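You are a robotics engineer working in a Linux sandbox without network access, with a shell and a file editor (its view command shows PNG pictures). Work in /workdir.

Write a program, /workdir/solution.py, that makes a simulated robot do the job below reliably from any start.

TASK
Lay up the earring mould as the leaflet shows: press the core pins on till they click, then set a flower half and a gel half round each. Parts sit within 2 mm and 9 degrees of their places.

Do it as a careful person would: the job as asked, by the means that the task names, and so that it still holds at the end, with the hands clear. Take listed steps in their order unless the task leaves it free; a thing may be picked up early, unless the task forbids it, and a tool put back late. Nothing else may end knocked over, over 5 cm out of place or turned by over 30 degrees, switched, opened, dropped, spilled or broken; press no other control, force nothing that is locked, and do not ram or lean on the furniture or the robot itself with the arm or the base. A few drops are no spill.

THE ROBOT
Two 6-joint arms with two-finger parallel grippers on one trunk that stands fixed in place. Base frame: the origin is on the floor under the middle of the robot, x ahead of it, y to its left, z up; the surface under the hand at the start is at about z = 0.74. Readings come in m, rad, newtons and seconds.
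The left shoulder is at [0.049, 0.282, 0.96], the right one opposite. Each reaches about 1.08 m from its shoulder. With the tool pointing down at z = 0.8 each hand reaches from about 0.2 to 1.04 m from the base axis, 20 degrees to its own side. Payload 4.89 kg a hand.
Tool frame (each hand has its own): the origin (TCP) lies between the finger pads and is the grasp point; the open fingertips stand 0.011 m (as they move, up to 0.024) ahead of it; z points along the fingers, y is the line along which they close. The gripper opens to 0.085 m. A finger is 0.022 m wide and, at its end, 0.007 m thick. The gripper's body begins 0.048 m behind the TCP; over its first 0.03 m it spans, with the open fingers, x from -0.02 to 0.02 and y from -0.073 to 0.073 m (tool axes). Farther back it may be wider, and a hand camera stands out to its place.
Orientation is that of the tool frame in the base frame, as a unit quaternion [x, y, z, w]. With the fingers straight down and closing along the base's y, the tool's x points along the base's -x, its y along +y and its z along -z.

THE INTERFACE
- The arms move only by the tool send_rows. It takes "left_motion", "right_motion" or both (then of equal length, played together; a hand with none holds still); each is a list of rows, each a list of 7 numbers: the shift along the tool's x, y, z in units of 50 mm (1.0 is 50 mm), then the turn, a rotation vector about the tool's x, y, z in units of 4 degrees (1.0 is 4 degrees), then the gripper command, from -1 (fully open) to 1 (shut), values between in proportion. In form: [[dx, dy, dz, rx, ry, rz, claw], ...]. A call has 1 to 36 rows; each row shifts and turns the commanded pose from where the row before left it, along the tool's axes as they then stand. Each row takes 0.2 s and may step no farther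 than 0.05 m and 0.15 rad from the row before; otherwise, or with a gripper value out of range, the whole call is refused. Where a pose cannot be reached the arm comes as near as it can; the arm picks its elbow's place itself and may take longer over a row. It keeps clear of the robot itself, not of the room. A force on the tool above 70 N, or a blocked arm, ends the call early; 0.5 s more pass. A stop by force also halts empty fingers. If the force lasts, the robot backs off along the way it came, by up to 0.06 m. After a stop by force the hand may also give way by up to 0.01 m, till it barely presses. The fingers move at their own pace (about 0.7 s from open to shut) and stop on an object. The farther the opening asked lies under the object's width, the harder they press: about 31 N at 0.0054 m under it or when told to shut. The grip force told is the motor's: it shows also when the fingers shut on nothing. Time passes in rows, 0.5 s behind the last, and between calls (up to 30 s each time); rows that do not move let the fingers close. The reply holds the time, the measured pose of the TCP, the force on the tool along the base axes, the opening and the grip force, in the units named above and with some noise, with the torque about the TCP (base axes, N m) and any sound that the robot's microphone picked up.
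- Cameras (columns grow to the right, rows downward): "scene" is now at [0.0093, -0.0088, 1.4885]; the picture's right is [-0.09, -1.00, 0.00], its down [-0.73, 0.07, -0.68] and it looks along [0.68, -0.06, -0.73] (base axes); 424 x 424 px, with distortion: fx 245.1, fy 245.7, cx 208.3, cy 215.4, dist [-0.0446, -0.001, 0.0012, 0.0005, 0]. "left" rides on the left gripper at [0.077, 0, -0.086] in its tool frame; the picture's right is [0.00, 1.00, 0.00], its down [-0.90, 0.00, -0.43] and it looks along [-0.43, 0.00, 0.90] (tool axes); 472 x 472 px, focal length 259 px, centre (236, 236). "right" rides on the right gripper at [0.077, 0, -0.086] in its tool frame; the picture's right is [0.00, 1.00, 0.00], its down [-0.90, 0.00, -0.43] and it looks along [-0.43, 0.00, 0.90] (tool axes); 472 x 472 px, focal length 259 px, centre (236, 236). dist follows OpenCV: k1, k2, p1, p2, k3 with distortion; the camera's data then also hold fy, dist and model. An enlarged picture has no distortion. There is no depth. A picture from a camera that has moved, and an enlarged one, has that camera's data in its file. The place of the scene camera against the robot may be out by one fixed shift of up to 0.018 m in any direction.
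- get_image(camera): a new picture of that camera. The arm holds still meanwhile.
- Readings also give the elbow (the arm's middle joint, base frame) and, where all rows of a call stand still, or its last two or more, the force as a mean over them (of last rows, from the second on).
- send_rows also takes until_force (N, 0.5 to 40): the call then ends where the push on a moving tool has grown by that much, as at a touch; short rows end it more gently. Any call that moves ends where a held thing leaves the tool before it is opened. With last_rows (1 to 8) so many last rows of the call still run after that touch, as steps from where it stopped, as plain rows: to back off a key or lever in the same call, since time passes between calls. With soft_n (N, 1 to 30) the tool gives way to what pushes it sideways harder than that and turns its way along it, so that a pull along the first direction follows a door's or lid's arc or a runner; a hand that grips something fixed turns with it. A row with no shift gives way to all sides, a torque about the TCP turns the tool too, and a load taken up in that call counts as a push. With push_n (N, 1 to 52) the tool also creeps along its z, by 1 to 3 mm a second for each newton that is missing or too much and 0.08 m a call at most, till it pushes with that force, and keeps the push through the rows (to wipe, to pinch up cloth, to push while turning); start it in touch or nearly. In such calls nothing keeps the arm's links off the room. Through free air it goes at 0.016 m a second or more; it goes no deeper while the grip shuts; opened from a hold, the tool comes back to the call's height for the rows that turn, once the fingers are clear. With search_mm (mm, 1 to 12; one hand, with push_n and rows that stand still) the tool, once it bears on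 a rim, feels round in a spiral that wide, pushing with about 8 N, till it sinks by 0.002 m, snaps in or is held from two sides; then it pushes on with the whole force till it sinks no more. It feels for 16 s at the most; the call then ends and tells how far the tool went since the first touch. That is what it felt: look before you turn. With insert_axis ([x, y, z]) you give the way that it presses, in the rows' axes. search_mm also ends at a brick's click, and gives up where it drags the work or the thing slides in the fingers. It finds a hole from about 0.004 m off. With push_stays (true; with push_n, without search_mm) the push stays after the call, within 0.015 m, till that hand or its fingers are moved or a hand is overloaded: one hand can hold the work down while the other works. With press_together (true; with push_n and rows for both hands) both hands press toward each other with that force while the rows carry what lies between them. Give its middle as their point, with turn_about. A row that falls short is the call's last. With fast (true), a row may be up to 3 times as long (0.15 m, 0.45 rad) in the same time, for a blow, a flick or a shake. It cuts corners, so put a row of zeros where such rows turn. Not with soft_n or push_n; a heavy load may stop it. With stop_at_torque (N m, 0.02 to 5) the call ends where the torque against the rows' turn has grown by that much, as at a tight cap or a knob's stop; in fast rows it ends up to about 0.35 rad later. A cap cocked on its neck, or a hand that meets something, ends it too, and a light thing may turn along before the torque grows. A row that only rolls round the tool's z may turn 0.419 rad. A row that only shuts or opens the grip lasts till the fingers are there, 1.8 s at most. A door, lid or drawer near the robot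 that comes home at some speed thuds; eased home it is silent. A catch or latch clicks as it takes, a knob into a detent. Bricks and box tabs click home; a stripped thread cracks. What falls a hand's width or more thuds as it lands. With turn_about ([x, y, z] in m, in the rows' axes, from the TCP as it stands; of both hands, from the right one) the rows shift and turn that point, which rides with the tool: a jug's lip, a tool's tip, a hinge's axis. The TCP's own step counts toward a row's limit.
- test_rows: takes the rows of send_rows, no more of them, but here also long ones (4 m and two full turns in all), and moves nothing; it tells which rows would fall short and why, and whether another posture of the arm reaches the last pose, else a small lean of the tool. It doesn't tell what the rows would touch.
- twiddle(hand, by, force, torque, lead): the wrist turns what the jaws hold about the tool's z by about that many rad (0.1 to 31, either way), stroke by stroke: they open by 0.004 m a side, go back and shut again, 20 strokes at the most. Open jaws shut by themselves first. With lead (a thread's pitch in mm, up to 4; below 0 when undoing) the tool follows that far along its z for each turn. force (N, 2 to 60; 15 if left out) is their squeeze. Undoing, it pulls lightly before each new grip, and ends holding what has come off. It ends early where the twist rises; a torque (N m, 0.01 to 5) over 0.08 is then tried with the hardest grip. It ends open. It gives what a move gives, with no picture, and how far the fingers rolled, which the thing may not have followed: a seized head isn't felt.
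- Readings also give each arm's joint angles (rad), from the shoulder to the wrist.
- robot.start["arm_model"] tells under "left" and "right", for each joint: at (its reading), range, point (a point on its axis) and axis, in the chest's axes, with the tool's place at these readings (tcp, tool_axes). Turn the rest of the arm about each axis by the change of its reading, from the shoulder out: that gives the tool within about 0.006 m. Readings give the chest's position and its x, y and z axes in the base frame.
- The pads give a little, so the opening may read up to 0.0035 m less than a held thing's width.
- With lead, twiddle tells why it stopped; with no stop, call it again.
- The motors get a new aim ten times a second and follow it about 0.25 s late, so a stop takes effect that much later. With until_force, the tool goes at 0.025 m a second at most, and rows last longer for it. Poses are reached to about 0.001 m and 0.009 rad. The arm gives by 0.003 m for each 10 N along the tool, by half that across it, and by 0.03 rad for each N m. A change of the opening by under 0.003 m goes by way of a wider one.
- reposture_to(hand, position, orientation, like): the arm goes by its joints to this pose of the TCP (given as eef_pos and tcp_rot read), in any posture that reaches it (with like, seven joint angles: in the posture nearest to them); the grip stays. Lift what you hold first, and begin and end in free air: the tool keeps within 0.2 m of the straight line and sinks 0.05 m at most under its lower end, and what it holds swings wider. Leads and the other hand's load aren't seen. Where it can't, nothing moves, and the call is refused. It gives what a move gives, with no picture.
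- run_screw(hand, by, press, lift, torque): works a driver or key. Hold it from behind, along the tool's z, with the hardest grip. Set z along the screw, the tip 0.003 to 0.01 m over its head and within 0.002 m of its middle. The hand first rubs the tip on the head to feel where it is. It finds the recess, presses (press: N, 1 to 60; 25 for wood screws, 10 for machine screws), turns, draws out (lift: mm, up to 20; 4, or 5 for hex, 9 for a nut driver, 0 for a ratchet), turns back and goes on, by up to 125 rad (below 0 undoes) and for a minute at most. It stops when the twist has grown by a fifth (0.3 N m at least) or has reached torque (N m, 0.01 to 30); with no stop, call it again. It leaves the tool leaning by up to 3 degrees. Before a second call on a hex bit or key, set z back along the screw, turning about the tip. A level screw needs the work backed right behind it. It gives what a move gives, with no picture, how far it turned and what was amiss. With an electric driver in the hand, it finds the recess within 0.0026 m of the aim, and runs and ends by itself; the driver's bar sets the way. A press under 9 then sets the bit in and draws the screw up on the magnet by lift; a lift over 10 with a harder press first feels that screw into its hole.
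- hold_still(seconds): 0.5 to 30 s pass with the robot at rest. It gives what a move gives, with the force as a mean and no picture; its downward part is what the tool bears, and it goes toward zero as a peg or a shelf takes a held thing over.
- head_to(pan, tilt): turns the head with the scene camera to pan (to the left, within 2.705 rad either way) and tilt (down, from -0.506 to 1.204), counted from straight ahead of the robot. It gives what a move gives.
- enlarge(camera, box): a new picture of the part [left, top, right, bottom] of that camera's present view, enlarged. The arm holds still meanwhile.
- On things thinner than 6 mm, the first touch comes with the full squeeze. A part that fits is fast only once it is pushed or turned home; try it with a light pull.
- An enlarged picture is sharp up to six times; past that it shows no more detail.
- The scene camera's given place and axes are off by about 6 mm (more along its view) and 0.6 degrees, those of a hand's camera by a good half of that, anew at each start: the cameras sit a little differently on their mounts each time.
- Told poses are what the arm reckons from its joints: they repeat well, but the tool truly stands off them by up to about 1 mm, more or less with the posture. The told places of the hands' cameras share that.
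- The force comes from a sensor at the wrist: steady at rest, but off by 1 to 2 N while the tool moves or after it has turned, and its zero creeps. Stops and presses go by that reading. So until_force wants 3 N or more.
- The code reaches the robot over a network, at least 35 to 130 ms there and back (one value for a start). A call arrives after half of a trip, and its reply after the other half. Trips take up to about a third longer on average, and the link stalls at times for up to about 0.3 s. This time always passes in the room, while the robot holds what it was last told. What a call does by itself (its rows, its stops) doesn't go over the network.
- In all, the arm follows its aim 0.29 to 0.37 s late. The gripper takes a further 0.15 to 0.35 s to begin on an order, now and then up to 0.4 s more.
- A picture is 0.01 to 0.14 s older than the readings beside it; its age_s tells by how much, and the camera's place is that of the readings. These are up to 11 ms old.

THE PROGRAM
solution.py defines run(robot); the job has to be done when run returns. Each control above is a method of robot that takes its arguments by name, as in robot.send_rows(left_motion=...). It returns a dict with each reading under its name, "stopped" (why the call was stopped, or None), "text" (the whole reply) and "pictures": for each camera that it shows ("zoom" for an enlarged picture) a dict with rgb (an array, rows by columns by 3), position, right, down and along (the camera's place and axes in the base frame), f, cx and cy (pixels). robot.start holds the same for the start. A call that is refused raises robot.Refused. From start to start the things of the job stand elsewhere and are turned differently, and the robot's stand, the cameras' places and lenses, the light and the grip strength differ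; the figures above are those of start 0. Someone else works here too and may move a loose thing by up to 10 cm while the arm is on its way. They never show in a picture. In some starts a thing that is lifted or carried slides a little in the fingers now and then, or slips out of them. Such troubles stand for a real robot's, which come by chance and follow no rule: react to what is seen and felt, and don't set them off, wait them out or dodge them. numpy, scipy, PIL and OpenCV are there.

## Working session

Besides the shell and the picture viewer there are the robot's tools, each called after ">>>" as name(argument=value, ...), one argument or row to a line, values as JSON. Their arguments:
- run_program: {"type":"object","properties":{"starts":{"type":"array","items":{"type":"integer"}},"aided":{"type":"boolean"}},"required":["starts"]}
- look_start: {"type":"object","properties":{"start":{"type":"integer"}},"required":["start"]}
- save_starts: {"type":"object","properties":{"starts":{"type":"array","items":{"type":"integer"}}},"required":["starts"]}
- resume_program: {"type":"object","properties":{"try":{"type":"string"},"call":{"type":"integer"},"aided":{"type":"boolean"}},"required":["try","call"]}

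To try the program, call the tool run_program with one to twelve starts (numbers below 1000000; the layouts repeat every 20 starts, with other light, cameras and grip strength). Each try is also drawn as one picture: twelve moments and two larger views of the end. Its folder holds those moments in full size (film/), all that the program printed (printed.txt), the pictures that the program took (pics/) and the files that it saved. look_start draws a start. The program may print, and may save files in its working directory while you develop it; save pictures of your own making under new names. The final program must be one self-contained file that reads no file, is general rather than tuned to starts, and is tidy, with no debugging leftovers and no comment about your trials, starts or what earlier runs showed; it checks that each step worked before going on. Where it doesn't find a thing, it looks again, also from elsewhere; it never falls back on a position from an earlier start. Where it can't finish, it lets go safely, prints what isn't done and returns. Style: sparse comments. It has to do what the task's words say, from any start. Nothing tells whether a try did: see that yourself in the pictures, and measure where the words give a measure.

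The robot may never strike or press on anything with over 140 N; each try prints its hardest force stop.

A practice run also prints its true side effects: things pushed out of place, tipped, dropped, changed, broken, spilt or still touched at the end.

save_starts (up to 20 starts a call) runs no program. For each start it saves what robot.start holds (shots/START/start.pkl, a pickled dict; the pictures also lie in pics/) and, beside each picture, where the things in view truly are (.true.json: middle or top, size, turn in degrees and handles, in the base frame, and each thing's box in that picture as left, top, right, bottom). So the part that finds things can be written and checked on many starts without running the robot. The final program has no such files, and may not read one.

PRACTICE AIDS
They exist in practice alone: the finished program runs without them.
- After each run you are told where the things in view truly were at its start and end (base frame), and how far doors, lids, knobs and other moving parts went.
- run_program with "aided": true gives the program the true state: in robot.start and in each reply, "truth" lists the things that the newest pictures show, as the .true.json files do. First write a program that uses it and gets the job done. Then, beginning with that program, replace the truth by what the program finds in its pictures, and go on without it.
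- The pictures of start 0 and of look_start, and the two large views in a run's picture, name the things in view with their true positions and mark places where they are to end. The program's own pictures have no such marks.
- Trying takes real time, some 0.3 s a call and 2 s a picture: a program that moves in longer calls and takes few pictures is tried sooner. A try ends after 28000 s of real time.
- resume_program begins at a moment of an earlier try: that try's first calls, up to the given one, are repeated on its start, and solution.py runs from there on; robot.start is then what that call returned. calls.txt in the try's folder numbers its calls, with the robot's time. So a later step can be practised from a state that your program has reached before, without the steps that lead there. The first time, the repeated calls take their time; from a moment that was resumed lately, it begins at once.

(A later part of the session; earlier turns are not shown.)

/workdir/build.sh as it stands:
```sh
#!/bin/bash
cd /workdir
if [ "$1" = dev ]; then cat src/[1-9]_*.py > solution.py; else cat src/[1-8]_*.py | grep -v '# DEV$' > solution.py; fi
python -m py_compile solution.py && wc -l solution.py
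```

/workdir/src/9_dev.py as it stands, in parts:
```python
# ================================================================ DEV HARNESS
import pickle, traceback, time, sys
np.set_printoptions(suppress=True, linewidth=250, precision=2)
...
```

>>> run_program(
  starts=[0,1,3,5],
  aided=true,
)

```text
start 0: the program crashed; ended at 0 s after 0 calls; force stops 0; side effects: none; picture: runs/013_start0/film.png
truly, at the start (base frame, m): flower half middle [0.495, 0.08, 0.763], turned -90.0 degrees; beige gel half middle [0.563, -0.272, 0.763], turned -90.0 degrees; flower half middle [0.495, 0.01, 0.763], turned -90.0 degrees; beige gel half middle [0.563, -0.342, 0.763], turned -90.0 degrees; flower half middle [0.563, 0.08, 0.763], turned -90.0 degrees; pink gel half middle [0.631, -0.272, 0.763], turned -90.0 degrees; flower half middle [0.563, 0.01, 0.763], turned -90.0 degrees; pink gel half middle [0.631, -0.342, 0.763], turned -90.0 degrees; flower half middle [0.631, 0.08, 0.763], turned -90.0 degrees; green gel half middle [0.495, -0.272, 0.763], turned -90.0 degrees; flower half middle [0.631, 0.01, 0.763], turned -90.0 degrees; green gel half middle [0.495, -0.342, 0.763], turned -90.0 degrees; core pin middle [0.695, -0.08, 0.763], turned 115.0 degrees; core pin middle [0.678, -0.2, 0.763], turned -50.0 degrees; core pin middle [0.6, -0.04, 0.763], turned 101.0 degrees; core pin middle [0.434, -0.165, 0.751], turned -41.0 degrees
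truly, at the end (base frame, m): flower half middle [0.495, 0.08, 0.763], turned -90.0 degrees; beige gel half middle [0.563, -0.272, 0.763], turned -90.0 degrees; flower half middle [0.495, 0.01, 0.763], turned -90.0 degrees; beige gel half middle [0.563, -0.342, 0.763], turned -90.0 degrees; flower half middle [0.563, 0.08, 0.763], turned -90.0 degrees; pink gel half middle [0.631, -0.272, 0.763], turned -90.0 degrees; flower half middle [0.563, 0.01, 0.763], turned -90.0 degrees; pink gel half middle [0.631, -0.342, 0.763], turned -90.0 degrees; flower half middle [0.631, 0.08, 0.763], turned -90.0 degrees; green gel half middle [0.495, -0.272, 0.763], turned -90.0 degrees; flower half middle [0.631, 0.01, 0.763], turned -90.0 degrees; green gel half middle [0.495, -0.342, 0.763], turned -90.0 degrees; core pin middle [0.695, -0.08, 0.763], turned 115.0 degrees; core pin middle [0.678, -0.2, 0.763], turned -50.0 degrees; core pin middle [0.6, -0.04, 0.763], turned 101.0 degrees; core pin middle [0.434, -0.165, 0.751], turned -41.0 degrees
{}
Traceback (most recent call last):
  File "solution.py", line 1243, in run
    real_run(Spy(robot))
    ~~~~~~~~^^^^^^^^^^^^
  File "solution.py", line 1168, in run
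    job.lay_up()
    ~~~~~~~~~~^^
  File "solution.py", line 1155, in lay_up
    self.advance()
    ~~~~~~~~~~~~^^
  File "solution.py", line 1128, in advance
    self.survey()
    ~~~~~~~~~~~^^
  File "solution.py", line 1213, in wrapped
    if not isinstance(owner, dict): P('>', name, *[x.name if isinstance(x, Camera) else mm(x) if isinstance(x, np.ndarray) and x.ndim == 1 else x for x in a[1:] if not (isinstance(x, np.ndarray) and x.ndim > 1)])
                                    ~^^^^^^^^^^^^^^^^^^^^^^^^^^^^^^^^^^^^^^^^^^^^^^^^^^^^^^^^^^^^^^^^^^^^^^^^^^^^^^^^^^^^^^^^^^^^^^^^^^^^^^^^^^^^^^^^^^^^^^^^^^^^^^^^^^^^^^^^^^^^^^^^^^^^^^^^^^^^^^^^^^^^^^^^^^^^^^^
  File "solution.py", line 1183, in P
    def P(*a): print(*a, file=OUT, flush=True)
               ~~~~~^^^^^^^^^^^^^^^^^^^^^^^^^^
TypeError: print() got an unexpected keyword argument 'file'

During handling of the above exception, another exception occurred:

Traceback (most recent call last):
  File "solution.py", line 1245, in run
    P(traceback.format_exc()); builtins.print(traceback.format_exc()[-700:])
    ~^^^^^^^^^^^^^^^^^^^^^^^^
  File "solution.py", line 1183, in P
    def P(*a): print(*a, file=OUT, flush=True)
               ~~~~~^^^^^^^^^^^^^^^^^^^^^^^^^^
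TypeError: print() got an unexpected keyword argument 'file'

During handling of the above exception, another exception occurred:

Traceback (most recent call last):
  File "solution.py", line 1250, in run
    pickle.dump(LOG, open('log.pkl', 'wb')); P('cpu', time.process_time() - t0)
                                             ~^^^^^^^^^^^^^^^^^^^^^^^^^^^^^^^^^
  File "solution.py", line 1183, in P
    def P(*a): print(*a, file=OUT, flush=True)
               ~~~~~^^^^^^^^^^^^^^^^^^^^^^^^^^
TypeError: print() got an unexpected keyword argument 'file'

start 1: the program crashed; ended at 0 s after 0 calls; force stops 0; side effects: none; picture: runs/013_start1/film.png
truly, at the start (base frame, m): flower half middle [0.645, 0.13, 0.763], turned -90.0 degrees; beige gel half middle [0.713, -0.222, 0.763], turned -90.0 degrees; flower half middle [0.645, 0.06, 0.763], turned -90.0 degrees; beige gel half middle [0.713, -0.292, 0.763], turned -90.0 degrees; flower half middle [0.713, 0.13, 0.763], turned -90.0 degrees; pink gel half middle [0.781, -0.222, 0.763], turned -90.0 degrees; flower half middle [0.713, 0.06, 0.763], turned -90.0 degrees; pink gel half middle [0.781, -0.292, 0.763], turned -90.0 degrees; flower half middle [0.781, 0.13, 0.763], turned -90.0 degrees; green gel half middle [0.645, -0.222, 0.763], turned -90.0 degrees; flower half middle [0.781, 0.06, 0.763], turned -90.0 degrees; green gel half middle [0.645, -0.292, 0.763], turned -90.0 degrees; core pin middle [0.864, 0.049, 0.763], turned -80.0 degrees; core pin middle [0.605, -0.406, 0.763], turned -59.0 degrees; core pin middle [0.874, 0.164, 0.763], turned 124.0 degrees; core pin middle [0.587, 0.076, 0.751], turned 75.0 degrees
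truly, at the end (base frame, m): flower half middle [0.645, 0.13, 0.763], turned -90.0 degrees; beige gel half middle [0.713, -0.222, 0.763], turned -90.0 degrees; flower half middle [0.645, 0.06, 0.763], turned -90.0 degrees; beige gel half middle [0.713, -0.292, 0.763], turned -90.0 degrees; flower half middle [0.713, 0.13, 0.763], turned -90.0 degrees; pink gel half middle [0.781, -0.222, 0.763], turned -90.0 degrees; flower half middle [0.713, 0.06, 0.763], turned -90.0 degrees; pink gel half middle [0.781, -0.292, 0.763], turned -90.0 degrees; flower half middle [0.781, 0.13, 0.763], turned -90.0 degrees; green gel half middle [0.645, -0.222, 0.763], turned -90.0 degrees; flower half middle [0.781, 0.06, 0.763], turned -90.0 degrees; green gel half middle [0.645, -0.292, 0.763], turned -90.0 degrees; core pin middle [0.864, 0.049, 0.763], turned -80.0 degrees; core pin middle [0.605, -0.406, 0.763], turned -59.0 degrees; core pin middle [0.874, 0.164, 0.763], turned 124.0 degrees; core pin middle [0.587, 0.076, 0.751], turned 75.0 degrees
{}
Traceback (most recent call last):
  File "solution.py", line 1243, in run
    real_run(Spy(robot))
    ~~~~~~~~^^^^^^^^^^^^
  File "solution.py", line 1168, in run
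    job.lay_up()
    ~~~~~~~~~~^^
  File "solution.py", line 1155, in lay_up
    self.advance()
    ~~~~~~~~~~~~^^
  File "solution.py", line 1128, in advance
    self.survey()
    ~~~~~~~~~~~^^
  File "solution.py", line 1213, in wrapped
    if not isinstance(owner, dict): P('>', name, *[x.name if isinstance(x, Camera) else mm(x) if isinstance(x, np.ndarray) and x.ndim == 1 else x for x in a[1:] if not (isinstance(x, np.ndarray) and x.ndim > 1)])
                                    ~^^^^^^^^^^^^^^^^^^^^^^^^^^^^^^^^^^^^^^^^^^^^^^^^^^^^^^^^^^^^^^^^^^^^^^^^^^^^^^^^^^^^^^^^^^^^^^^^^^^^^^^^^^^^^^^^^^^^^^^^^^^^^^^^^^^^^^^^^^^^^^^^^^^^^^^^^^^^^^^^^^^^^^^^^^^^^^^
  File "solution.py", line 1183, in P
    def P(*a): print(*a, file=OUT, flush=True)
               ~~~~~^^^^^^^^^^^^^^^^^^^^^^^^^^
TypeError: print() got an unexpected keyword argument 'file'

During handling of the above exception, another exception occurred:

Traceback (most recent call last):
  File "solution.py", line 1245, in run
    P(traceback.format_exc()); builtins.print(traceback.format_exc()[-700:])
    ~^^^^^^^^^^^^^^^^^^^^^^^^
  File "solution.py", line 1183, in P
    def P(*a): print(*a, file=OUT, flush=True)
               ~~~~~^^^^^^^^^^^^^^^^^^^^^^^^^^
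TypeError: print() got an unexpected keyword argument 'file'

During handling of the above exception, another exception occurred:

Traceback (most recent call last):
  File "solution.py", line 1250, in run
    pickle.dump(LOG, open('log.pkl', 'wb')); P('cpu', time.process_time() - t0)
                                             ~^^^^^^^^^^^^^^^^^^^^^^^^^^^^^^^^^
  File "solution.py", line 1183, in P
    def P(*a): print(*a, file=OUT, flush=True)
               ~~~~~^^^^^^^^^^^^^^^^^^^^^^^^^^
TypeError: print() got an unexpected keyword argument 'file'

start 3: the program crashed; ended at 0 s after 0 calls; force stops 0; side effects: none; picture: runs/013_start3/film.png
truly, at the start (base frame, m): flower half middle [0.545, 0.08, 0.763], turned -90.0 degrees; beige gel half middle [0.613, -0.272, 0.763], turned -90.0 degrees; flower half middle [0.545, 0.01, 0.763], turned -90.0 degrees; beige gel half middle [0.613, -0.342, 0.763], turned -90.0 degrees; flower half middle [0.613, 0.08, 0.763], turned -90.0 degrees; pink gel half middle [0.681, -0.272, 0.763], turned -90.0 degrees; flower half middle [0.613, 0.01, 0.763], turned -90.0 degrees; pink gel half middle [0.681, -0.342, 0.763], turned -90.0 degrees; flower half middle [0.681, 0.08, 0.763], turned -90.0 degrees; green gel half middle [0.545, -0.272, 0.763], turned -90.0 degrees; flower half middle [0.681, 0.01, 0.763], turned -90.0 degrees; green gel half middle [0.545, -0.342, 0.763], turned -90.0 degrees; core pin middle [0.486, 0.113, 0.751], turned 147.0 degrees; core pin middle [0.769, -0.254, 0.763], turned -153.0 degrees; core pin middle [0.761, -0.127, 0.763], turned -72.0 degrees; core pin middle [0.519, -0.315, 0.763], turned 137.0 degrees
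truly, at the end (base frame, m): flower half middle [0.545, 0.08, 0.763], turned -90.0 degrees; beige gel half middle [0.613, -0.272, 0.763], turned -90.0 degrees; flower half middle [0.545, 0.01, 0.763], turned -90.0 degrees; beige gel half middle [0.613, -0.342, 0.763], turned -90.0 degrees; flower half middle [0.613, 0.08, 0.763], turned -90.0 degrees; pink gel half middle [0.681, -0.272, 0.763], turned -90.0 degrees; flower half middle [0.613, 0.01, 0.763], turned -90.0 degrees; pink gel half middle [0.681, -0.342, 0.763], turned -90.0 degrees; flower half middle [0.681, 0.08, 0.763], turned -90.0 degrees; green gel half middle [0.545, -0.272, 0.763], turned -90.0 degrees; flower half middle [0.681, 0.01, 0.763], turned -90.0 degrees; green gel half middle [0.545, -0.342, 0.763], turned -90.0 degrees; core pin middle [0.486, 0.113, 0.751], turned 147.0 degrees; core pin middle [0.769, -0.254, 0.763], turned -153.0 degrees; core pin middle [0.761, -0.127, 0.763], turned -72.0 degrees; core pin middle [0.519, -0.315, 0.763], turned 137.0 degrees
{}
Traceback (most recent call last):
  File "solution.py", line 1243, in run
    real_run(Spy(robot))
    ~~~~~~~~^^^^^^^^^^^^
  File "solution.py", line 1168, in run
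    job.lay_up()
    ~~~~~~~~~~^^
  File "solution.py", line 1155, in lay_up
    self.advance()
    ~~~~~~~~~~~~^^
  File "solution.py", line 1128, in advance
    self.survey()
    ~~~~~~~~~~~^^
  File "solution.py", line 1213, in wrapped
    if not isinstance(owner, dict): P('>', name, *[x.name if isinstance(x, Camera) else mm(x) if isinstance(x, np.ndarray) and x.ndim == 1 else x for x in a[1:] if not (isinstance(x, np.ndarray) and x.ndim > 1)])
                                    ~^^^^^^^^^^^^^^^^^^^^^^^^^^^^^^^^^^^^^^^^^^^^^^^^^^^^^^^^^^^^^^^^^^^^^^^^^^^^^^^^^^^^^^^^^^^^^^^^^^^^^^^^^^^^^^^^^^^^^^^^^^^^^^^^^^^^^^^^^^^^^^^^^^^^^^^^^^^^^^^^^^^^^^^^^^^^^^^
  File "solution.py", line 1183, in P
    def P(*a): print(*a, file=OUT, flush=True)
               ~~~~~^^^^^^^^^^^^^^^^^^^^^^^^^^
TypeError: print() got an unexpected keyword argument 'file'

During handling of the above exception, another exception occurred:

Traceback (most recent call last):
  File "solution.py", line 1245, in run
    P(traceback.format_exc()); builtins.print(traceback.format_exc()[-700:])
    ~^^^^^^^^^^^^^^^^^^^^^^^^
  File "solution.py", line 1183, in P
    def P(*a): print(*a, file=OUT, flush=True)
               ~~~~~^^^^^^^^^^^^^^^^^^^^^^^^^^
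TypeError: print() got an unexpected keyword argument 'file'

During handling of the above exception, another exception occurred:

Traceback (most recent call last):
  File "solution.py", line 1250, in run
    pickle.dump(LOG, open('log.pkl', 'wb')); P('cpu', time.process_time() - t0)
                                             ~^^^^^^^^^^^^^^^^^^^^^^^^^^^^^^^^^
  File "solution.py", line 1183, in P
    def P(*a): print(*a, file=OUT, flush=True)
               ~~~~~^^^^^^^^^^^^^^^^^^^^^^^^^^
TypeError: print() got an unexpected keyword argument 'file'

start 5: the program crashed; ended at 0 s after 0 calls; force stops 0; side effects: none; picture: runs/013_start5/film.png
truly, at the start (base frame, m): flower half middle [0.495, 0.13, 0.763], turned -90.0 degrees; beige gel half middle [0.563, -0.222, 0.763], turned -90.0 degrees; flower half middle [0.495, 0.06, 0.763], turned -90.0 degrees; beige gel half middle [0.563, -0.292, 0.763], turned -90.0 degrees; flower half middle [0.563, 0.13, 0.763], turned -90.0 degrees; pink gel half middle [0.631, -0.222, 0.763], turned -90.0 degrees; flower half middle [0.563, 0.06, 0.763], turned -90.0 degrees; pink gel half middle [0.631, -0.292, 0.763], turned -90.0 degrees; flower half middle [0.631, 0.13, 0.763], turned -90.0 degrees; green gel half middle [0.495, -0.222, 0.763], turned -90.0 degrees; flower half middle [0.631, 0.06, 0.763], turned -90.0 degrees; green gel half middle [0.495, -0.292, 0.763], turned -90.0 degrees; core pin middle [0.429, -0.116, 0.745], turned 93.0 degrees; core pin middle [0.653, 0.241, 0.763], turned -70.0 degrees; core pin middle [0.535, -0.346, 0.763], turned 100.0 degrees; core pin middle [0.449, 0.077, 0.763], turned 162.0 degrees
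truly, at the end (base frame, m): flower half middle [0.495, 0.13, 0.763], turned -90.0 degrees; beige gel half middle [0.563, -0.222, 0.763], turned -90.0 degrees; flower half middle [0.495, 0.06, 0.763], turned -90.0 degrees; beige gel half middle [0.563, -0.292, 0.763], turned -90.0 degrees; flower half middle [0.563, 0.13, 0.763], turned -90.0 degrees; pink gel half middle [0.631, -0.222, 0.763], turned -90.0 degrees; flower half middle [0.563, 0.06, 0.763], turned -90.0 degrees; pink gel half middle [0.631, -0.292, 0.763], turned -90.0 degrees; flower half middle [0.631, 0.13, 0.763], turned -90.0 degrees; green gel half middle [0.495, -0.222, 0.763], turned -90.0 degrees; flower half middle [0.631, 0.06, 0.763], turned -90.0 degrees; green gel half middle [0.495, -0.292, 0.763], turned -90.0 degrees; core pin middle [0.429, -0.116, 0.745], turned 93.0 degrees; core pin middle [0.653, 0.241, 0.763], turned -70.0 degrees; core pin middle [0.535, -0.346, 0.763], turned 100.0 degrees; core pin middle [0.449, 0.077, 0.763], turned 162.0 degrees
{}
Traceback (most recent call last):
  File "solution.py", line 1243, in run
    real_run(Spy(robot))
    ~~~~~~~~^^^^^^^^^^^^
  File "solution.py", line 1168, in run
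    job.lay_up()
    ~~~~~~~~~~^^
  File "solution.py", line 1155, in lay_up
    self.advance()
    ~~~~~~~~~~~~^^
  File "solution.py", line 1128, in advance
    self.survey()
    ~~~~~~~~~~~^^
  File "solution.py", line 1213, in wrapped
    if not isinstance(owner, dict): P('>', name, *[x.name if isinstance(x, Camera) else mm(x) if isinstance(x, np.ndarray) and x.ndim == 1 else x for x in a[1:] if not (isinstance(x, np.ndarray) and x.ndim > 1)])
                                    ~^^^^^^^^^^^^^^^^^^^^^^^^^^^^^^^^^^^^^^^^^^^^^^^^^^^^^^^^^^^^^^^^^^^^^^^^^^^^^^^^^^^^^^^^^^^^^^^^^^^^^^^^^^^^^^^^^^^^^^^^^^^^^^^^^^^^^^^^^^^^^^^^^^^^^^^^^^^^^^^^^^^^^^^^^^^^^^^
  File "solution.py", line 1183, in P
    def P(*a): print(*a, file=OUT, flush=True)
               ~~~~~^^^^^^^^^^^^^^^^^^^^^^^^^^
TypeError: print() got an unexpected keyword argument 'file'

During handling of the above exception, another exception occurred:

Traceback (most recent call last):
  File "solution.py", line 1245, in run
    P(traceback.format_exc()); builtins.print(traceback.format_exc()[-700:])
    ~^^^^^^^^^^^^^^^^^^^^^^^^
  File "solution.py", line 1183, in P
    def P(*a): print(*a, file=OUT, flush=True)
               ~~~~~^^^^^^^^^^^^^^^^^^^^^^^^^^
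TypeError: print() got an unexpected keyword argument 'file'

During handling of the above exception, another exception occurred:

Traceback (most recent call last):
  File "solution.py", line 1250, in run
    pickle.dump(LOG, open('log.pkl', 'wb')); P('cpu', time.process_time() - t0)
                                             ~^^^^^^^^^^^^^^^^^^^^^^^^^^^^^^^^^
  File "solution.py", line 1183, in P
    def P(*a): print(*a, file=OUT, flush=True)
               ~~~~~^^^^^^^^^^^^^^^^^^^^^^^^^^
TypeError: print() got an unexpected keyword argument 'file'
```

```bash
cd /workdir && sed -i 's/^def P(\*a): print(/def P(*a): builtins.print(/; s/^import pickle, traceback, time, sys/import pickle, traceback, time, sys, builtins/' src/9_dev.py && sed -i 's/builtins.print(traceback.format_exc()\[-700:\])/builtins.print(traceback.format_exc()[-300:])/' src/9_dev.py && ./build.sh dev && rm -rf runs/013_*
```

```text
1250 solution.py
```

>>> run_program(
  starts=[1,5],
  aided=true,
)

```text
start 1: the program ran to its end; ended at 1283 s after 758 calls; force stops 0; side effects: none; picture: runs/014_start1/film.png
truly, at the start (base frame, m): flower half middle [0.645, 0.13, 0.763], turned -90.0 degrees; beige gel half middle [0.713, -0.222, 0.763], turned -90.0 degrees; flower half middle [0.645, 0.06, 0.763], turned -90.0 degrees; beige gel half middle [0.713, -0.292, 0.763], turned -90.0 degrees; flower half middle [0.713, 0.13, 0.763], turned -90.0 degrees; pink gel half middle [0.781, -0.222, 0.763], turned -90.0 degrees; flower half middle [0.713, 0.06, 0.763], turned -90.0 degrees; pink gel half middle [0.781, -0.292, 0.763], turned -90.0 degrees; flower half middle [0.781, 0.13, 0.763], turned -90.0 degrees; green gel half middle [0.645, -0.222, 0.763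], turned -90.0 degrees; flower half middle [0.781, 0.06, 0.763], turned -90.0 degrees; green gel half middle [0.645, -0.292, 0.763], turned -90.0 degrees; core pin middle [0.864, 0.049, 0.763], turned -80.0 degrees; core pin middle [0.605, -0.406, 0.763], turned -59.0 degrees; core pin middle [0.874, 0.164, 0.763], turned 124.0 degrees; core pin middle [0.587, 0.076, 0.751], turned 75.0 degrees
truly, at the end (base frame, m): flower half middle [0.49, -0.025, 0.755], turned -89.0 degrees; beige gel half middle [0.713, -0.222, 0.763], turned -90.0 degrees; flower half middle [0.595, -0.058, 0.768], turned 92.0 degrees; beige gel half middle [0.492, -0.08, 0.756], turned 92.0 degrees; flower half middle [0.541, -0.023, 0.761], turned -90.0 degrees; pink gel half middle [0.781, -0.222, 0.763], turned -90.0 degrees; flower half middle [0.504, -0.108, 0.743], turned 94.0 degrees; pink gel half middle [0.544, -0.078, 0.762], turned 90.0 degrees; flower half middle [0.593, -0.022, 0.767], turned -89.0 degrees; flower half middle [0.507, -0.061, 0.744], turned 92.0 degrees; core pin middle [0.592, -0.011, 0.777], turned -77.0 degrees; core pin middle [0.491, -0.072, 0.765], turned -52.0 degrees; core pin middle [0.489, -0.015, 0.763], turned 76.0 degrees; core pin middle [0.542, -0.07, 0.771], turned -81.0 degrees; folded green t-shirt middle [0.5, 0.657, 0.771], turned -89.0 degrees; folded green t-shirt middle [0.508, 0.662, 0.75], turned -91.0 degrees
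{'the pin part does not sit in its place.': 1, 'the flower part does not sit in its place.': 6, 'the pink part does not sit in its place.': 1, 'the fingers did not close on the pink part.': 3, 'the pink part is not where it was.': 1, 'the beige part does not sit in its place.': 1, 'the fingers did not close on the beige part.': 8, 'the beige part has slid in the fingers.': 1, 'the fingers met something on the way down.': 6, 'Stopped: too many tries went wrong. Not done, by cavity: gel 1, gel 2, gel 3, gel 4.': 1}

start 5: the program ran to its end; ended at 1263 s after 868 calls; force stops 0; side effects: none; picture: runs/014_start5/film.png
truly, at the start (base frame, m): flower half middle [0.495, 0.13, 0.763], turned -90.0 degrees; beige gel half middle [0.563, -0.222, 0.763], turned -90.0 degrees; flower half middle [0.495, 0.06, 0.763], turned -90.0 degrees; beige gel half middle [0.563, -0.292, 0.763], turned -90.0 degrees; flower half middle [0.563, 0.13, 0.763], turned -90.0 degrees; pink gel half middle [0.631, -0.222, 0.763], turned -90.0 degrees; flower half middle [0.563, 0.06, 0.763], turned -90.0 degrees; pink gel half middle [0.631, -0.292, 0.763], turned -90.0 degrees; flower half middle [0.631, 0.13, 0.763], turned -90.0 degrees; green gel half middle [0.495, -0.222, 0.763], turned -90.0 degrees; flower half middle [0.631, 0.06, 0.763], turned -90.0 degrees; green gel half middle [0.495, -0.292, 0.763], turned -90.0 degrees; core pin middle [0.429, -0.116, 0.745], turned 93.0 degrees; core pin middle [0.653, 0.241, 0.763], turned -70.0 degrees; core pin middle [0.535, -0.346, 0.763], turned 100.0 degrees; core pin middle [0.449, 0.077, 0.763], turned 162.0 degrees
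truly, at the end (base frame, m): flower half middle [0.3, -0.071, 0.756], turned -89.0 degrees; beige gel half middle [0.563, -0.222, 0.763], turned -90.0 degrees; flower half middle [0.301, -0.108, 0.753], turned 91.0 degrees; beige gel half middle [0.365, -0.145, 0.754], turned 73.0 degrees; flower half middle [0.353, -0.07, 0.756], turned -89.0 degrees; pink gel half middle [0.631, -0.222, 0.763], turned -90.0 degrees; flower half middle [0.353, -0.106, 0.753], turned 95.0 degrees; pink gel half middle [0.355, -0.124, 0.752], turned 97.0 degrees; flower half middle [0.405, -0.069, 0.756], turned -89.0 degrees; green gel half middle [0.193, -0.12, 0.743], turned 91.0 degrees; flower half middle [0.35, -0.063, 0.743], turned 99.0 degrees; green gel half middle [0.406, -0.123, 0.752], turned 91.0 degrees; core pin middle [0.354, -0.117, 0.763], turned -112.0 degrees; core pin middle [0.404, -0.059, 0.765], turned -69.0 degrees; core pin middle [0.406, -0.116, 0.761], turned 102.0 degrees; core pin middle [0.3, -0.061, 0.765], turned 165.0 degrees
{'the pin part does not sit in its place.': 1, 'the flower part does not sit in its place.': 5, 'the flower part slipped out of the fingers.': 1, 'the green part does not sit in its place.': 9, 'the fingers did not close on the green part.': 1, 'the green part is not where it was.': 1, 'the pink part does not sit in its place.': 1, 'the fingers did not close on the pink part.': 3, 'the fingers met something on the way down.': 2, 'the pink part is not where it was.': 1, 'the mould is not where it was.': 1, 'the arm was short of its aim.': 1, 'the fingers did not close on the beige part.': 1, 'Stopped: too many tries went wrong. Not done, by cavity: gel 1, gel 2, gel 3, gel 4, gel 5, gel 6.': 1}
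```

```bash
cd /workdir && grep -E '^  (cal|dots|held|grip|press|search|off|pat|seat|audit)|MISHAP|^> fill' runs/014_start1/out.txt | head -120 | cut -c1-190
```

```text
  cal [-1.0, 9.1, -3.8, 1.5, 5.6, -1.9, 710.0, -74.0, 771.4, -0.3] 0.30250945533788354 1 rise -8.6
  cal [0.7, 1.2, 1.1, 3.8, 2.7, 2.9, 708.9, -74.8, 761.3, 0.7] 0.46601051022705064 1 rise 1.5
> fill pin 4 pin@[866.0, 50.1, 762.6] h-171.4 t0.0 m0.86
  grip [863.4, 49.3, 761.3] 0 [11.2, 21.2] -2.5
  dots [[-0.0, 0.0], [-0.1, 0.0]]
  held pin [-0.6, 0.2, 0.0] [-0.    0.    0.06] 0.66
  press [-0.1, 0.4, 2.5] False
  search [0.7, -0.0, -0.9] True
  seat pin 4 [0.2, 0.4] 0 0.87 True
> fill pin 2 pin@[876.5, 165.5, 762.7] h-150.8 t0.0 m0.85
  grip [873.5, 164.5, 761.3] 0 [11.2, 21.2] -2.5
  dots [[-0.3, -0.0], [-0.3, 0.1], [0.0, 0.1]]
  held pin [-1.1, 0.7, 0.0] [-0.    0.    0.33] 0.63
  press [-0.7, -0.2, 3.3] False
  search [2.9, 0.9, -1.0] True
  seat pin 2 [1.5, 0.9] 0 0.88 True
MISHAP the pin part does not sit in its place
> fill pin 2 pin@[708.5, -46.2, 769.8] h0.0 t0.0 m0.00
  grip [710.0, -45.8, 769.3] 0 [11.2, 21.2] -2.5
  dots [[0.8, 0.7], [0.7, 0.6], [0.8, 0.6]]
  held pin [0.1, 0.6, 0.0] [-0.   -0.    0.06] 0.78
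  press [-0.1, -0.1, 0.7] True
  seat pin 2 [-0.0, -0.1] 0 0.87 True
> fill pin 0 pin@[578.1, 75.6, 762.5] h-175.6 t0.0 m0.89
  grip [586.5, 76.1, 751.2] 0 [11.2, 21.2] -1.5
  dots [[-0.5, -0.3], [-0.3, -0.3]]
  held pin [-0.9, 0.1, -0.0] [ 0.  -0.  -0.3] 0.76
  press [1.0, 0.1, -0.4] True
  seat pin 0 [0.1, 0.4] 0 0.88 True
> fill pin 5 pin@[835.2, -408.3, 762.6] h155.9 t0.0 m0.84
  grip [835.8, -407.9, 761.3] 0 [11.2, 21.2] -2.5
  dots [[-0.6, 0.6], [-0.6, 0.7]]
  held pin [-0.3, 0.7, -0.0] [ 0.   -0.    0.04] 0.77
  press [1.1, -0.4, -0.7] True
  seat pin 5 [0.5, -0.4] 0 0.85 True
> fill pin 1 pin@[604.4, -405.0, 762.6] h137.3 t0.0 m0.89
  grip [605.4, -404.9, 761.3] 0 [11.2, 21.2] -2.4
  dots [[-0.1, -0.3], [0.3, -0.2]]
  held pin [-0.2, 0.5, -0.0] [-0.    0.    0.08] 0.8
  press [-0.6, 0.8, 4.7] False
  search [0.5, 0.2, 0.1] True
  seat pin 1 [0.5, 0.0] 0 0.89 True
> fill pin 3 pin@[734.3, -262.3, 762.6] h161.2 t0.0 m0.88
  grip [734.6, -261.9, 761.3] 0 [11.2, 21.2] -2.5
  dots [[-0.1, 0.2], [-0.2, 0.2], [0.2, 0.2]]
  held pin [-0.8, 1.0, -0.0] [0.   0.   0.12] 0.78
  press [1.2, -0.3, -1.3] True
  seat pin 3 [0.5, -0.2] 0 0.87 True
  dots [[0.2, -0.0], [0.0, -0.1], [0.3, -0.2], [0.1, -0.3], [0.4, -0.2], [0.1, -0.4]]
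  seat pin 3 [0.4, -0.4] 0 0.87 True
  seat pin 4 [0.9, 0.1] 0 0.89 True
  seat pin 1 [-0.1, -0.4] 0 0.8 True
  seat pin 2 [0.5, 0.2] 0 0.92 True
  seat pin 5 [0.7, -0.3] 0 0.89 True
  seat pin 0 [-0.0, 0.4] 0 0.89 True
  audit set()
> fill flower 4 flower@[781.6, 131.1, 762.8] h-89.9 t0.0 m0.71
  grip [779.6, 137.9, 760.3] 90 [35.4, 45.4] -2.5
  dots [[-0.3, -0.2], [-0.8, -0.1], [-0.5, -0.3], [-0.6, -0.3]]
  held flower [0.8, 1.3, 0.0] [ 0.   0.  -2.1] 0.72
  off [-0.7, 0.3, 3.3]
  pat 1.3
MISHAP the flower part does not sit in its place
> fill flower 4 flower@[760.3, -56.1, 761.0] h-90.0 t0.0 m0.00
  grip [760.1, -48.2, 763.2] 89 [35.4, 45.4] 7.0
  dots [[-0.1, 0.2], [-0.2, 0.3], [-0.1, 0.3]]
  held flower [-0.3, 1.2, -0.0] [-0.   -0.   -0.82] 0.7
  off [0.2, 0.2, 2.7]
  pat 1.2
  seat flower 4 [-0.1, 0.7] 0.9 0.83 True
> fill flower 0 flower@[645.1, 131.1, 762.8] h-89.6 t0.0 m0.76
  grip [643.8, 137.9, 760.3] 90 [35.4, 45.4] -2.5
  dots [[0.1, -0.2], [-0.1, -0.1], [0.0, -0.2], [0.0, -0.1]]
  held flower [0.3, 1.2, -0.0] [-0.    0.   -0.64] 0.73
  off [0.3, -0.2, 3.7]
  pat 1.2
  seat flower 0 [0.1, 0.9] 0.3 0.82 True
> fill flower 2 flower@[713.3, 131.1, 762.7] h-89.7 t0.0 m0.72
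  grip [711.6, 137.8, 760.3] 90 [35.4, 45.4] -2.5
  dots [[0.1, 0.1], [-0.2, 0.2], [-0.1, 0.0], [-0.2, 0.1], [-0.1, 0.0], [-0.2, 0.1]]
  held flower [0.2, 1.3, -0.0] [ 0.    0.   -1.04] 0.73
  off [-0.2, -0.1, 2.1]
  pat 1.4
MISHAP the flower part does not sit in its place
> fill flower 2 flower@[708.1, -55.9, 761.0] h-90.0 t0.0 m0.00
  grip [708.5, -48.8, 763.2] 90 [35.4, 45.4] -1.4
  dots [[0.1, -0.1], [0.1, 0.1], [0.0, 0.1], [0.1, 0.1], [-0.0, 0.2], [0.1, 0.1]]
  held flower [-0.4, 1.2, -0.0] [-0.    0.    0.02] 0.69
  off [-0.3, 0.5, 1.1]
  pat 1.2
MISHAP the flower part does not sit in its place
> fill flower 2 flower@[708.2, -55.9, 761.0] h-90.0 t0.0 m0.00
  grip [708.0, -48.3, 763.2] 89 [35.4, 45.4] 7.0
  dots [[0.0, -0.2], [0.0, -0.0], [-0.0, -0.1], [0.0, -0.1], [-0.0, -0.0], [0.1, 0.0]]
  held flower [0.1, 1.2, 0.0] [-0.   0.  -0.7] 0.7
  off [0.2, 0.2, 2.1]
  pat 1.2
  seat flower 2 [0.1, 0.4] 0.5 0.83 True
> fill flower 3 flower@[781.3, 61.0, 762.8] h-89.9 t0.0 m0.72
  grip [779.7, 67.8, 760.3] 90 [35.4, 45.4] -2.5
  dots [[0.1, -0.2], [0.4, -0.0], [-0.0, -0.2], [0.1, 0.1], [-0.1, -0.1], [-0.0, 0.2]]
  held flower [0.7, -1.1, -0.0] [ 0.   0.  -1.4] 0.75
  off [0.3, -0.8, 3.8]
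  pat 1.3
MISHAP the flower part does not sit in its place
> fill flower 3 flower@[708.3, -93.0, 761.0] h90.0 t0.0 m0.00
  grip [708.8, -100.2, 763.2] -91 [35.4, 45.4] 6.7
  dots [[0.3, 0.1], [0.4, -0.1], [0.3, -0.0], [0.3, -0.0], [0.3, -0.0], [0.3, 0.0]]
  held flower [-0.1, -0.5, 0.0] [-0.   -0.   -2.34] 0.7
  off [0.1, 0.1, 1.0]
  pat 1.2
  seat flower 3 [-0.3, -0.3] 0.1 0.84 True
> fill flower 1 flower@[713.1, 61.0, 762.8] h-90.0 t0.0 m0.73
  grip [711.7, 67.7, 760.3] 90 [35.4, 45.4] -2.5
  dots [[-0.1, -0.2], [-0.1, -0.2], [-0.0, -0.1], [-0.1, -0.1]]
  held flower [-0.1, -0.3, -0.0] [ 0.   -0.   -1.41] 0.73
  off [0.2, -0.3, 3.4]
  pat 1.2
  seat flower 1 [0.0, -0.0] 1.4 0.85 True
> fill flower 5 flower@[644.9, 61.1, 762.7] h-89.8 t0.0 m0.75
```

View /workdir/runs/014_start1/film.png

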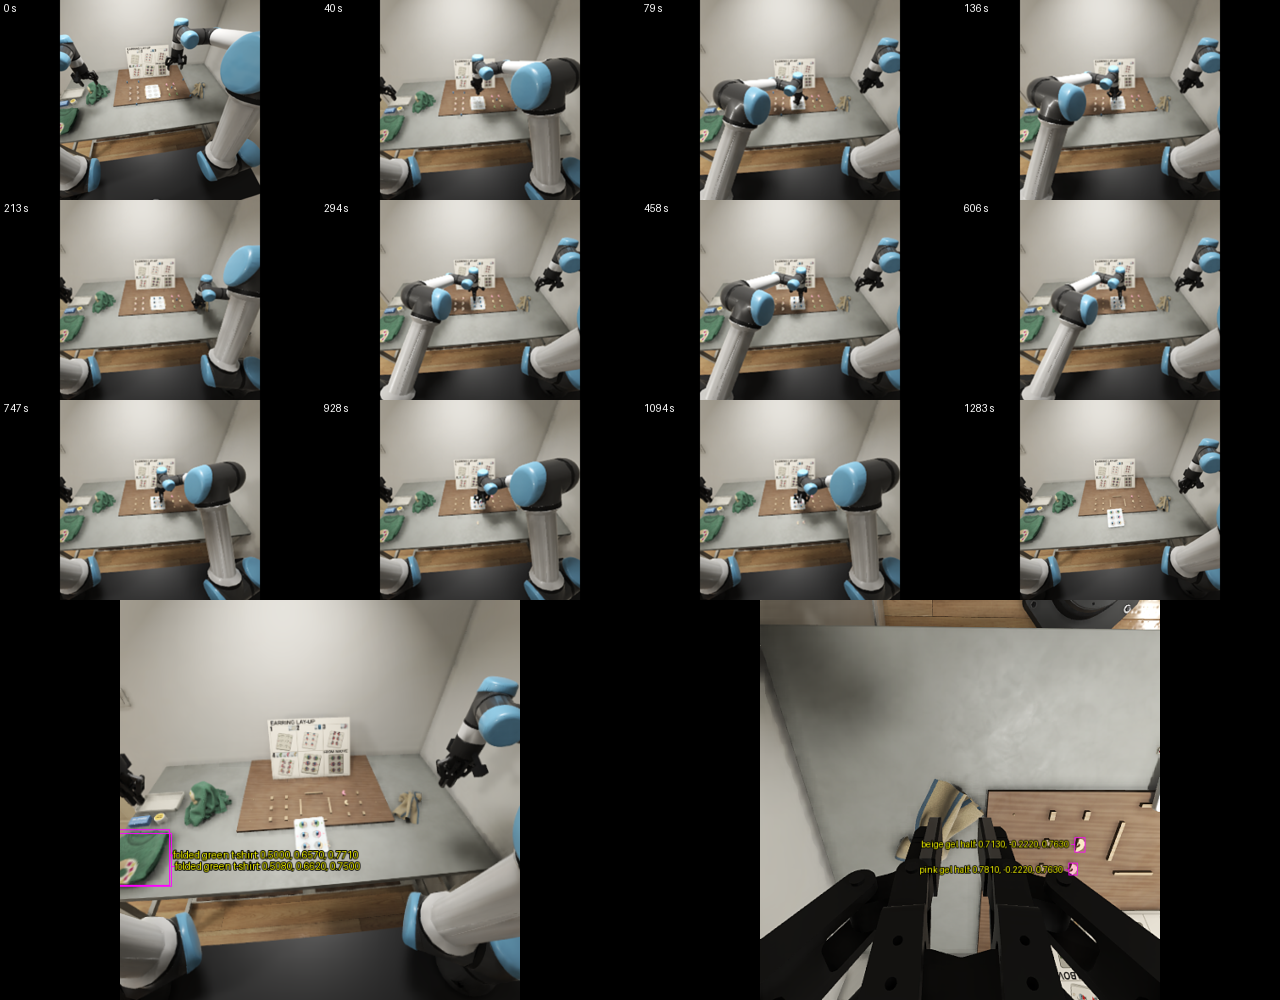

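```bash
cd /workdir && grep -n -A14 '^> calibrate' runs/014_start1/out.txt | head -0; awk '/^> fill flower 0/{f=1} f{print} /^> fill flower 2/{exit}' runs/014_start1/out.txt | cut -c1-230; grep -B6 '^  cal' runs/014_start1/out.txt | cut -c1-230
```

```text
> fill flower 0 flower@[645.1, 131.1, 762.8] h-89.6 t0.0 m0.76
> locate flower@[645.1, 131.1, 762.8] h-89.6 t0.0 m0.76
  #216 t314.3 l travel<hover [644.7, 131.0, 825.0] [90.5, 0.0, -0.2] F [0.5, 0.1, -0.4] w 50.4 0.0  
  #217 t315.2 l travel<hover [644.8, 130.6, 821.7] [90.4, -0.2, 0.1] F [-0.2, -0.4, 0.7] w 50.4 0.0  
  #218 pic 50 inspect<locate
< find_parts [flower@[643.8, 130.7, 762.0] h-89.8 t0.0 m0.88]
> measure flower@[643.8, 130.7, 762.0] h-89.8 t0.0 m0.88 <<run_path>.View object at 0x7f28b027be30>
< measure flower@[643.8, 130.9, 761.5] h-89.8 t0.0 m0.88
< locate flower@[643.8, 130.9, 761.5] h-89.8 t0.0 m0.88
  grip [643.8, 137.9, 760.3] 90 [35.4, 45.4] -2.5
  #219 t317.3 l travel<hover [643.9, 137.8, 822.7] [90.4, -0.2, 0.1] F [0.2, -0.4, 0.0] w 45.1 0.1  
  #220 t319.6 l take<fill [644.0, 137.9, 783.8] [90.4, -0.2, 0.1] F [-0.1, 0.4, -0.5] w 45.1 0.1 {'until_force': 5} 
  #221 t321.0 l grip<take [643.9, 137.8, 782.8] [90.4, -0.2, 0.1] F [0.6, -0.3, -0.6] w 34.8 16.6  
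  #222 t322.3 l take<fill [643.6, 138.1, 795.4] [90.0, 0.2, 0.1] F [0.3, 0.7, -0.7] w 34.8 16.8  
> set_half flower 0
  #223 t323.2 l travel<carry [643.5, 138.2, 811.3] [89.8, 0.2, 0.1] F [-0.5, 0.6, -1.0] w 34.8 16.5  
  #224 t325.6 l travel<carry [655.6, -49.3, 811.8] [90.4, -0.1, -0.2] F [-1.1, 0.7, -0.6] w 34.8 16.3  
  #225 pic 51 aim_at<set_half
  dots [[0.1, -0.2], [-0.1, -0.1], [0.0, -0.2], [0.0, -0.1]]
  #226 pic 52 aim_at<set_half
< fit_held flower@[654.7, -56.6, 790.6] h-89.1 t0.4 m0.73
  held flower [0.3, 1.2, -0.0] [-0.    0.   -0.64] 0.73
  #227 t326.9 l set_half<fill [657.5, -52.5, 812.0] [89.5, -0.0, -0.2] F [0.2, 0.4, -0.3] w 34.8 16.8  
  #228 t328.5 l set_half<fill [657.7, -52.2, 793.9] [89.5, -0.0, -0.2] F [-0.9, 0.7, 0.3] w 34.8 15.8  
  #229 t329.4 l set_half<fill [657.9, -49.1, 791.9] [89.5, 0.0, 0.3] F [0.2, 0.2, -0.4] w 34.8 16.5  
  #230 t331.2 l lower<set_half [657.7, -49.0, 786.0] [89.5, -0.1, 0.2] F [-1.2, -0.7, 1.2] w 34.8 16.9 {'until_force': 3} ["stopped in row 6 (left hand): the force on the tool changed by as much as was asked; the commanded pose no
  off [0.3, -0.2, 3.7]
< set_half None
  #231 t332.9 l grip<let_go [657.7, -49.0, 785.9] [89.5, -0.1, 0.2] F [-1.2, -0.9, 0.0] w 42.0 0.0  
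  #232 t333.8 l let_go<fill [657.1, -49.0, 822.9] [89.5, 0.0, 0.3] F [-0.5, -1.1, -0.6] w 42.0 0.0  
  #233 t335.4 l travel<hover [656.0, -54.7, 824.7] [90.0, 0.0, -0.2] F [-0.6, 0.1, 0.3] w 17.2 0.1  
  #234 t336.7 l feel<is_down [655.9, -54.6, 799.9] [90.0, 0.0, -0.2] F [-0.4, -0.3, 0.6] w 17.2 0.1  
  #235 t339.1 l lower<feel [655.9, -54.7, 789.0] [90.0, 0.0, -0.2] F [-0.2, 0.5, 0.0] w 17.2 0.6 {'until_force': 4} ["stopped in row 9 (left hand): the force on the tool changed by as much as was asked; the commanded pose now lies
  #236 t340.1 l let_go<feel [656.4, -54.6, 824.4] [90.0, 0.0, -0.2] F [-0.2, 0.0, -0.7] w 17.2 0.1  
  pat 1.2
  #237 pic 53 fill<advance
  seat flower 0 [0.1, 0.9] 0.3 0.82 True
< fill None
> fill flower 2 flower@[713.3, 131.1, 762.7] h-89.7 t0.0 m0.72
< fit_mould mould@[713.5, -79.4, 764.5] h-0.3 t0.1 m0.89
  #24 t40.2 r travel<hover [684.2, -74.0, 914.6] [119.1, 0.1, 0.4] F [0.5, 1.1, -0.2] w 10.3 0.0  
  #25 t41.6 r travel<hover [684.2, -73.8, 833.8] [119.1, -0.1, 0.1] F [1.2, 1.2, 0.7] w 10.3 0.1  
  #26 t42.7 r feel<calibrate [684.3, -74.0, 815.7] [119.1, -0.1, -0.1] F [1.2, 1.2, 0.7] w 10.3 0.1  
  #27 t46.9 r lower<feel [684.0, -74.1, 787.1] [119.1, -0.1, -0.1] F [0.4, -0.2, 0.9] w 10.3 0.1 {'until_force': 4} ["stopped in row 18 (right hand): the force on the tool changed by as much as was asked; the commanded pose now li
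  #28 t48.0 r let_go<feel [683.8, -73.9, 833.7] [119.1, -0.1, -0.1] F [0.4, -0.2, -0.5] w 10.3 0.1  
  cal [-1.0, 9.1, -3.8, 1.5, 5.6, -1.9, 710.0, -74.0, 771.4, -0.3] 0.30250945533788354 1 rise -8.6
--
< fit_mould mould@[709.7, -76.1, 762.6] h0.1 t0.2 m0.89
  #42 t73.8 l travel<hover [682.4, -75.0, 913.0] [52.6, -0.0, -0.3] F [1.6, -0.6, -2.5] w 10.3 0.1  
  #43 t75.2 l travel<hover [682.5, -74.9, 823.6] [52.6, 0.1, -0.1] F [1.5, 0.6, -1.6] w 10.3 0.1  
  #44 t76.3 l feel<calibrate [683.0, -75.2, 805.3] [52.6, -0.0, -0.3] F [0.7, 0.1, -2.1] w 10.3 0.2  
  #45 t79.3 l lower<feel [682.9, -75.4, 787.1] [52.6, 0.1, -0.1] F [1.1, 0.3, 0.5] w 10.3 0.0 {'until_force': 4} ["stopped in row 12 (left hand): the force on the tool changed by as much as was asked; the commanded pose now lies o
  #46 t80.2 l let_go<feel [683.2, -74.6, 823.1] [52.6, -0.0, -0.3] F [0.6, 0.1, -0.6] w 10.3 0.0  
  cal [0.7, 1.2, 1.1, 3.8, 2.7, 2.9, 708.9, -74.8, 761.3, 0.7] 0.46601051022705064 1 rise 1.5
```

```bash
cd /workdir && grep -E '^  (cal|held|press|search|off|pat|audit)|MISHAP|^> fill' runs/014_start5/out.txt | head -110 | cut -c1-110 | awk '/^> fill/{printf "\n%s %s:", $3,$4; next}{printf "%s", $0}' | sed 's/  */ /g'
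```

```text
 cal [-0.0, -0.7, -2.5, 4.0, -0.3, 3.0, 560.6, -74.4, 758.5, 0.1] 0.367883086487808 0 rise 4.5 cal [-0.1, -3.2, 8.8, -0.0, 1.5, 1.2, 559.6, -74.3, 754.4, 2.1] 0.42909027913346165 2 rise 8.2
pin 4: held pin [-0.4, 0.6, 0.0] [-0. -0. -0.06] 0.7 press [0.5, 0.0, 2.0] True
pin 1: held pin [-0.2, 0.8, 0.0] [-0. 0. -0.] 0.73 press [-0.8, 0.2, 3.5] False search [2.3, -0.3, -1.1] TrueMISHAP the pin part does not sit in its place
pin 1: held pin [0.0, 1.0, 0.0] [ 0. 0. -0.04] 0.76 press [-0.0, 0.1, 0.6] True
pin 3: held pin [0.0, 0.9, -0.0] [-0. -0. -0.02] 0.77 press [-0.4, 1.1, 4.5] False search [0.4, 0.2, 0.3] True
pin 0: held pin [-0.8, 0.4, 0.0] [ 0. -0. -0.18] 0.76 press [1.1, -0.3, -0.6] True
pin 5: held pin [-0.2, 1.0, 0.0] [-0. -0. 0.05] 0.77 press [0.8, -0.2, -0.3] True
pin 2:
pin 2:
pin 2:
pin 2: held pin [-0.7, 0.9, -0.0] [-0. 0. 0.07] 0.79 press [-0.0, -0.4, 3.5] False search [1.2, 0.1, -0.8] True audit set()
flower 4: held flower [-0.4, -0.2, -0.0] [ 0. -0. -0.11] 0.76 off [0.4, 0.0, 3.2] pat 1.1
flower 0: held flower [-0.4, -0.3, -0.0] [-0. -0. -0.27] 0.75 off [-0.0, 0.4, 2.6] pat 1.2
flower 2: held flower [0.5, -0.3, 0.0] [0. 0. 0.] 0.76 off [0.2, -0.1, 3.0] pat 1.4MISHAP the flower part does not sit in its place
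flower 2: held flower [-0.1, -0.1, 0.0] [0. 0. 0.14] 0.72 off [-0.5, 0.5, 1.2] pat 1.3MISHAP the flower part does not sit in its place
flower 2: held flower [0.6, -0.1, 0.0] [-0. -0. 0.44] 0.69 off [-0.1, 0.1, 1.9] pat 1.3MISHAP the flower part does not sit in its place
flower 2: held flower [-0.0, -0.4, -0.0] [ 0. 0. -2.77] 0.71 off [0.4, 0.3, 1.4] pat 1.2
flower 5: held flower [1.2, 0.7, 0.0] [ 0. -0. -0.24] 0.8 off [-0.1, -0.4, 3.1] pat 0.9
flower 1: held flower [1.4, 0.7, -0.0] [-0. 0. 0.24] 0.8 off [0.2, 0.1, 2.7] pat 1.3MISHAP the flower part does not sit in its place
flower 1:MISHAP the flower part slipped out of the fingers
flower 1: held flower [-0.5, 0.6, 0.0] [0. 0. 0.58] 0.71 off [0.1, 0.1, 1.2] pat 1.3MISHAP the flower part does not sit in its place
flower 1: held flower [-0.2, 0.7, 0.0] [-0. -0. 0.36] 0.81 off [-0.1, -0.1, 0.5] pat 1.2
flower 3: held flower [0.7, 0.6, -0.0] [-0. 0. 0.56] 0.8 off [-0.4, -0.3, 3.1] pat 1.2 audit set()
gel 5: held green [-1.7, 0.1, 1.5] [ 0.78 1.53 -1.74] 0.96 off [-0.2, 0.1, 2.9] pat 1.3MISHAP the green part does not sit in its place
gel 5:MISHAP the fingers did not close on the green part
gel 5:
gel 4:MISHAP the green part is not where it was
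gel 3: held pink [-1.6, 0.0, -0.0] [ 0. -0. -2.12] 0.89 off [0.2, 0.3, 6.1] pat 1.5MISHAP the pink part does not sit in its place
gel 3:MISHAP the fingers did not close on the pink part
gel 3:MISHAP the fingers did not close on the pink part
gel 3:MISHAP the fingers did not close on the pink part
gel 3:
gel 3:MISHAP the fingers met something on the way down
gel 3:MISHAP the fingers met something on the way down
gel 3:
```

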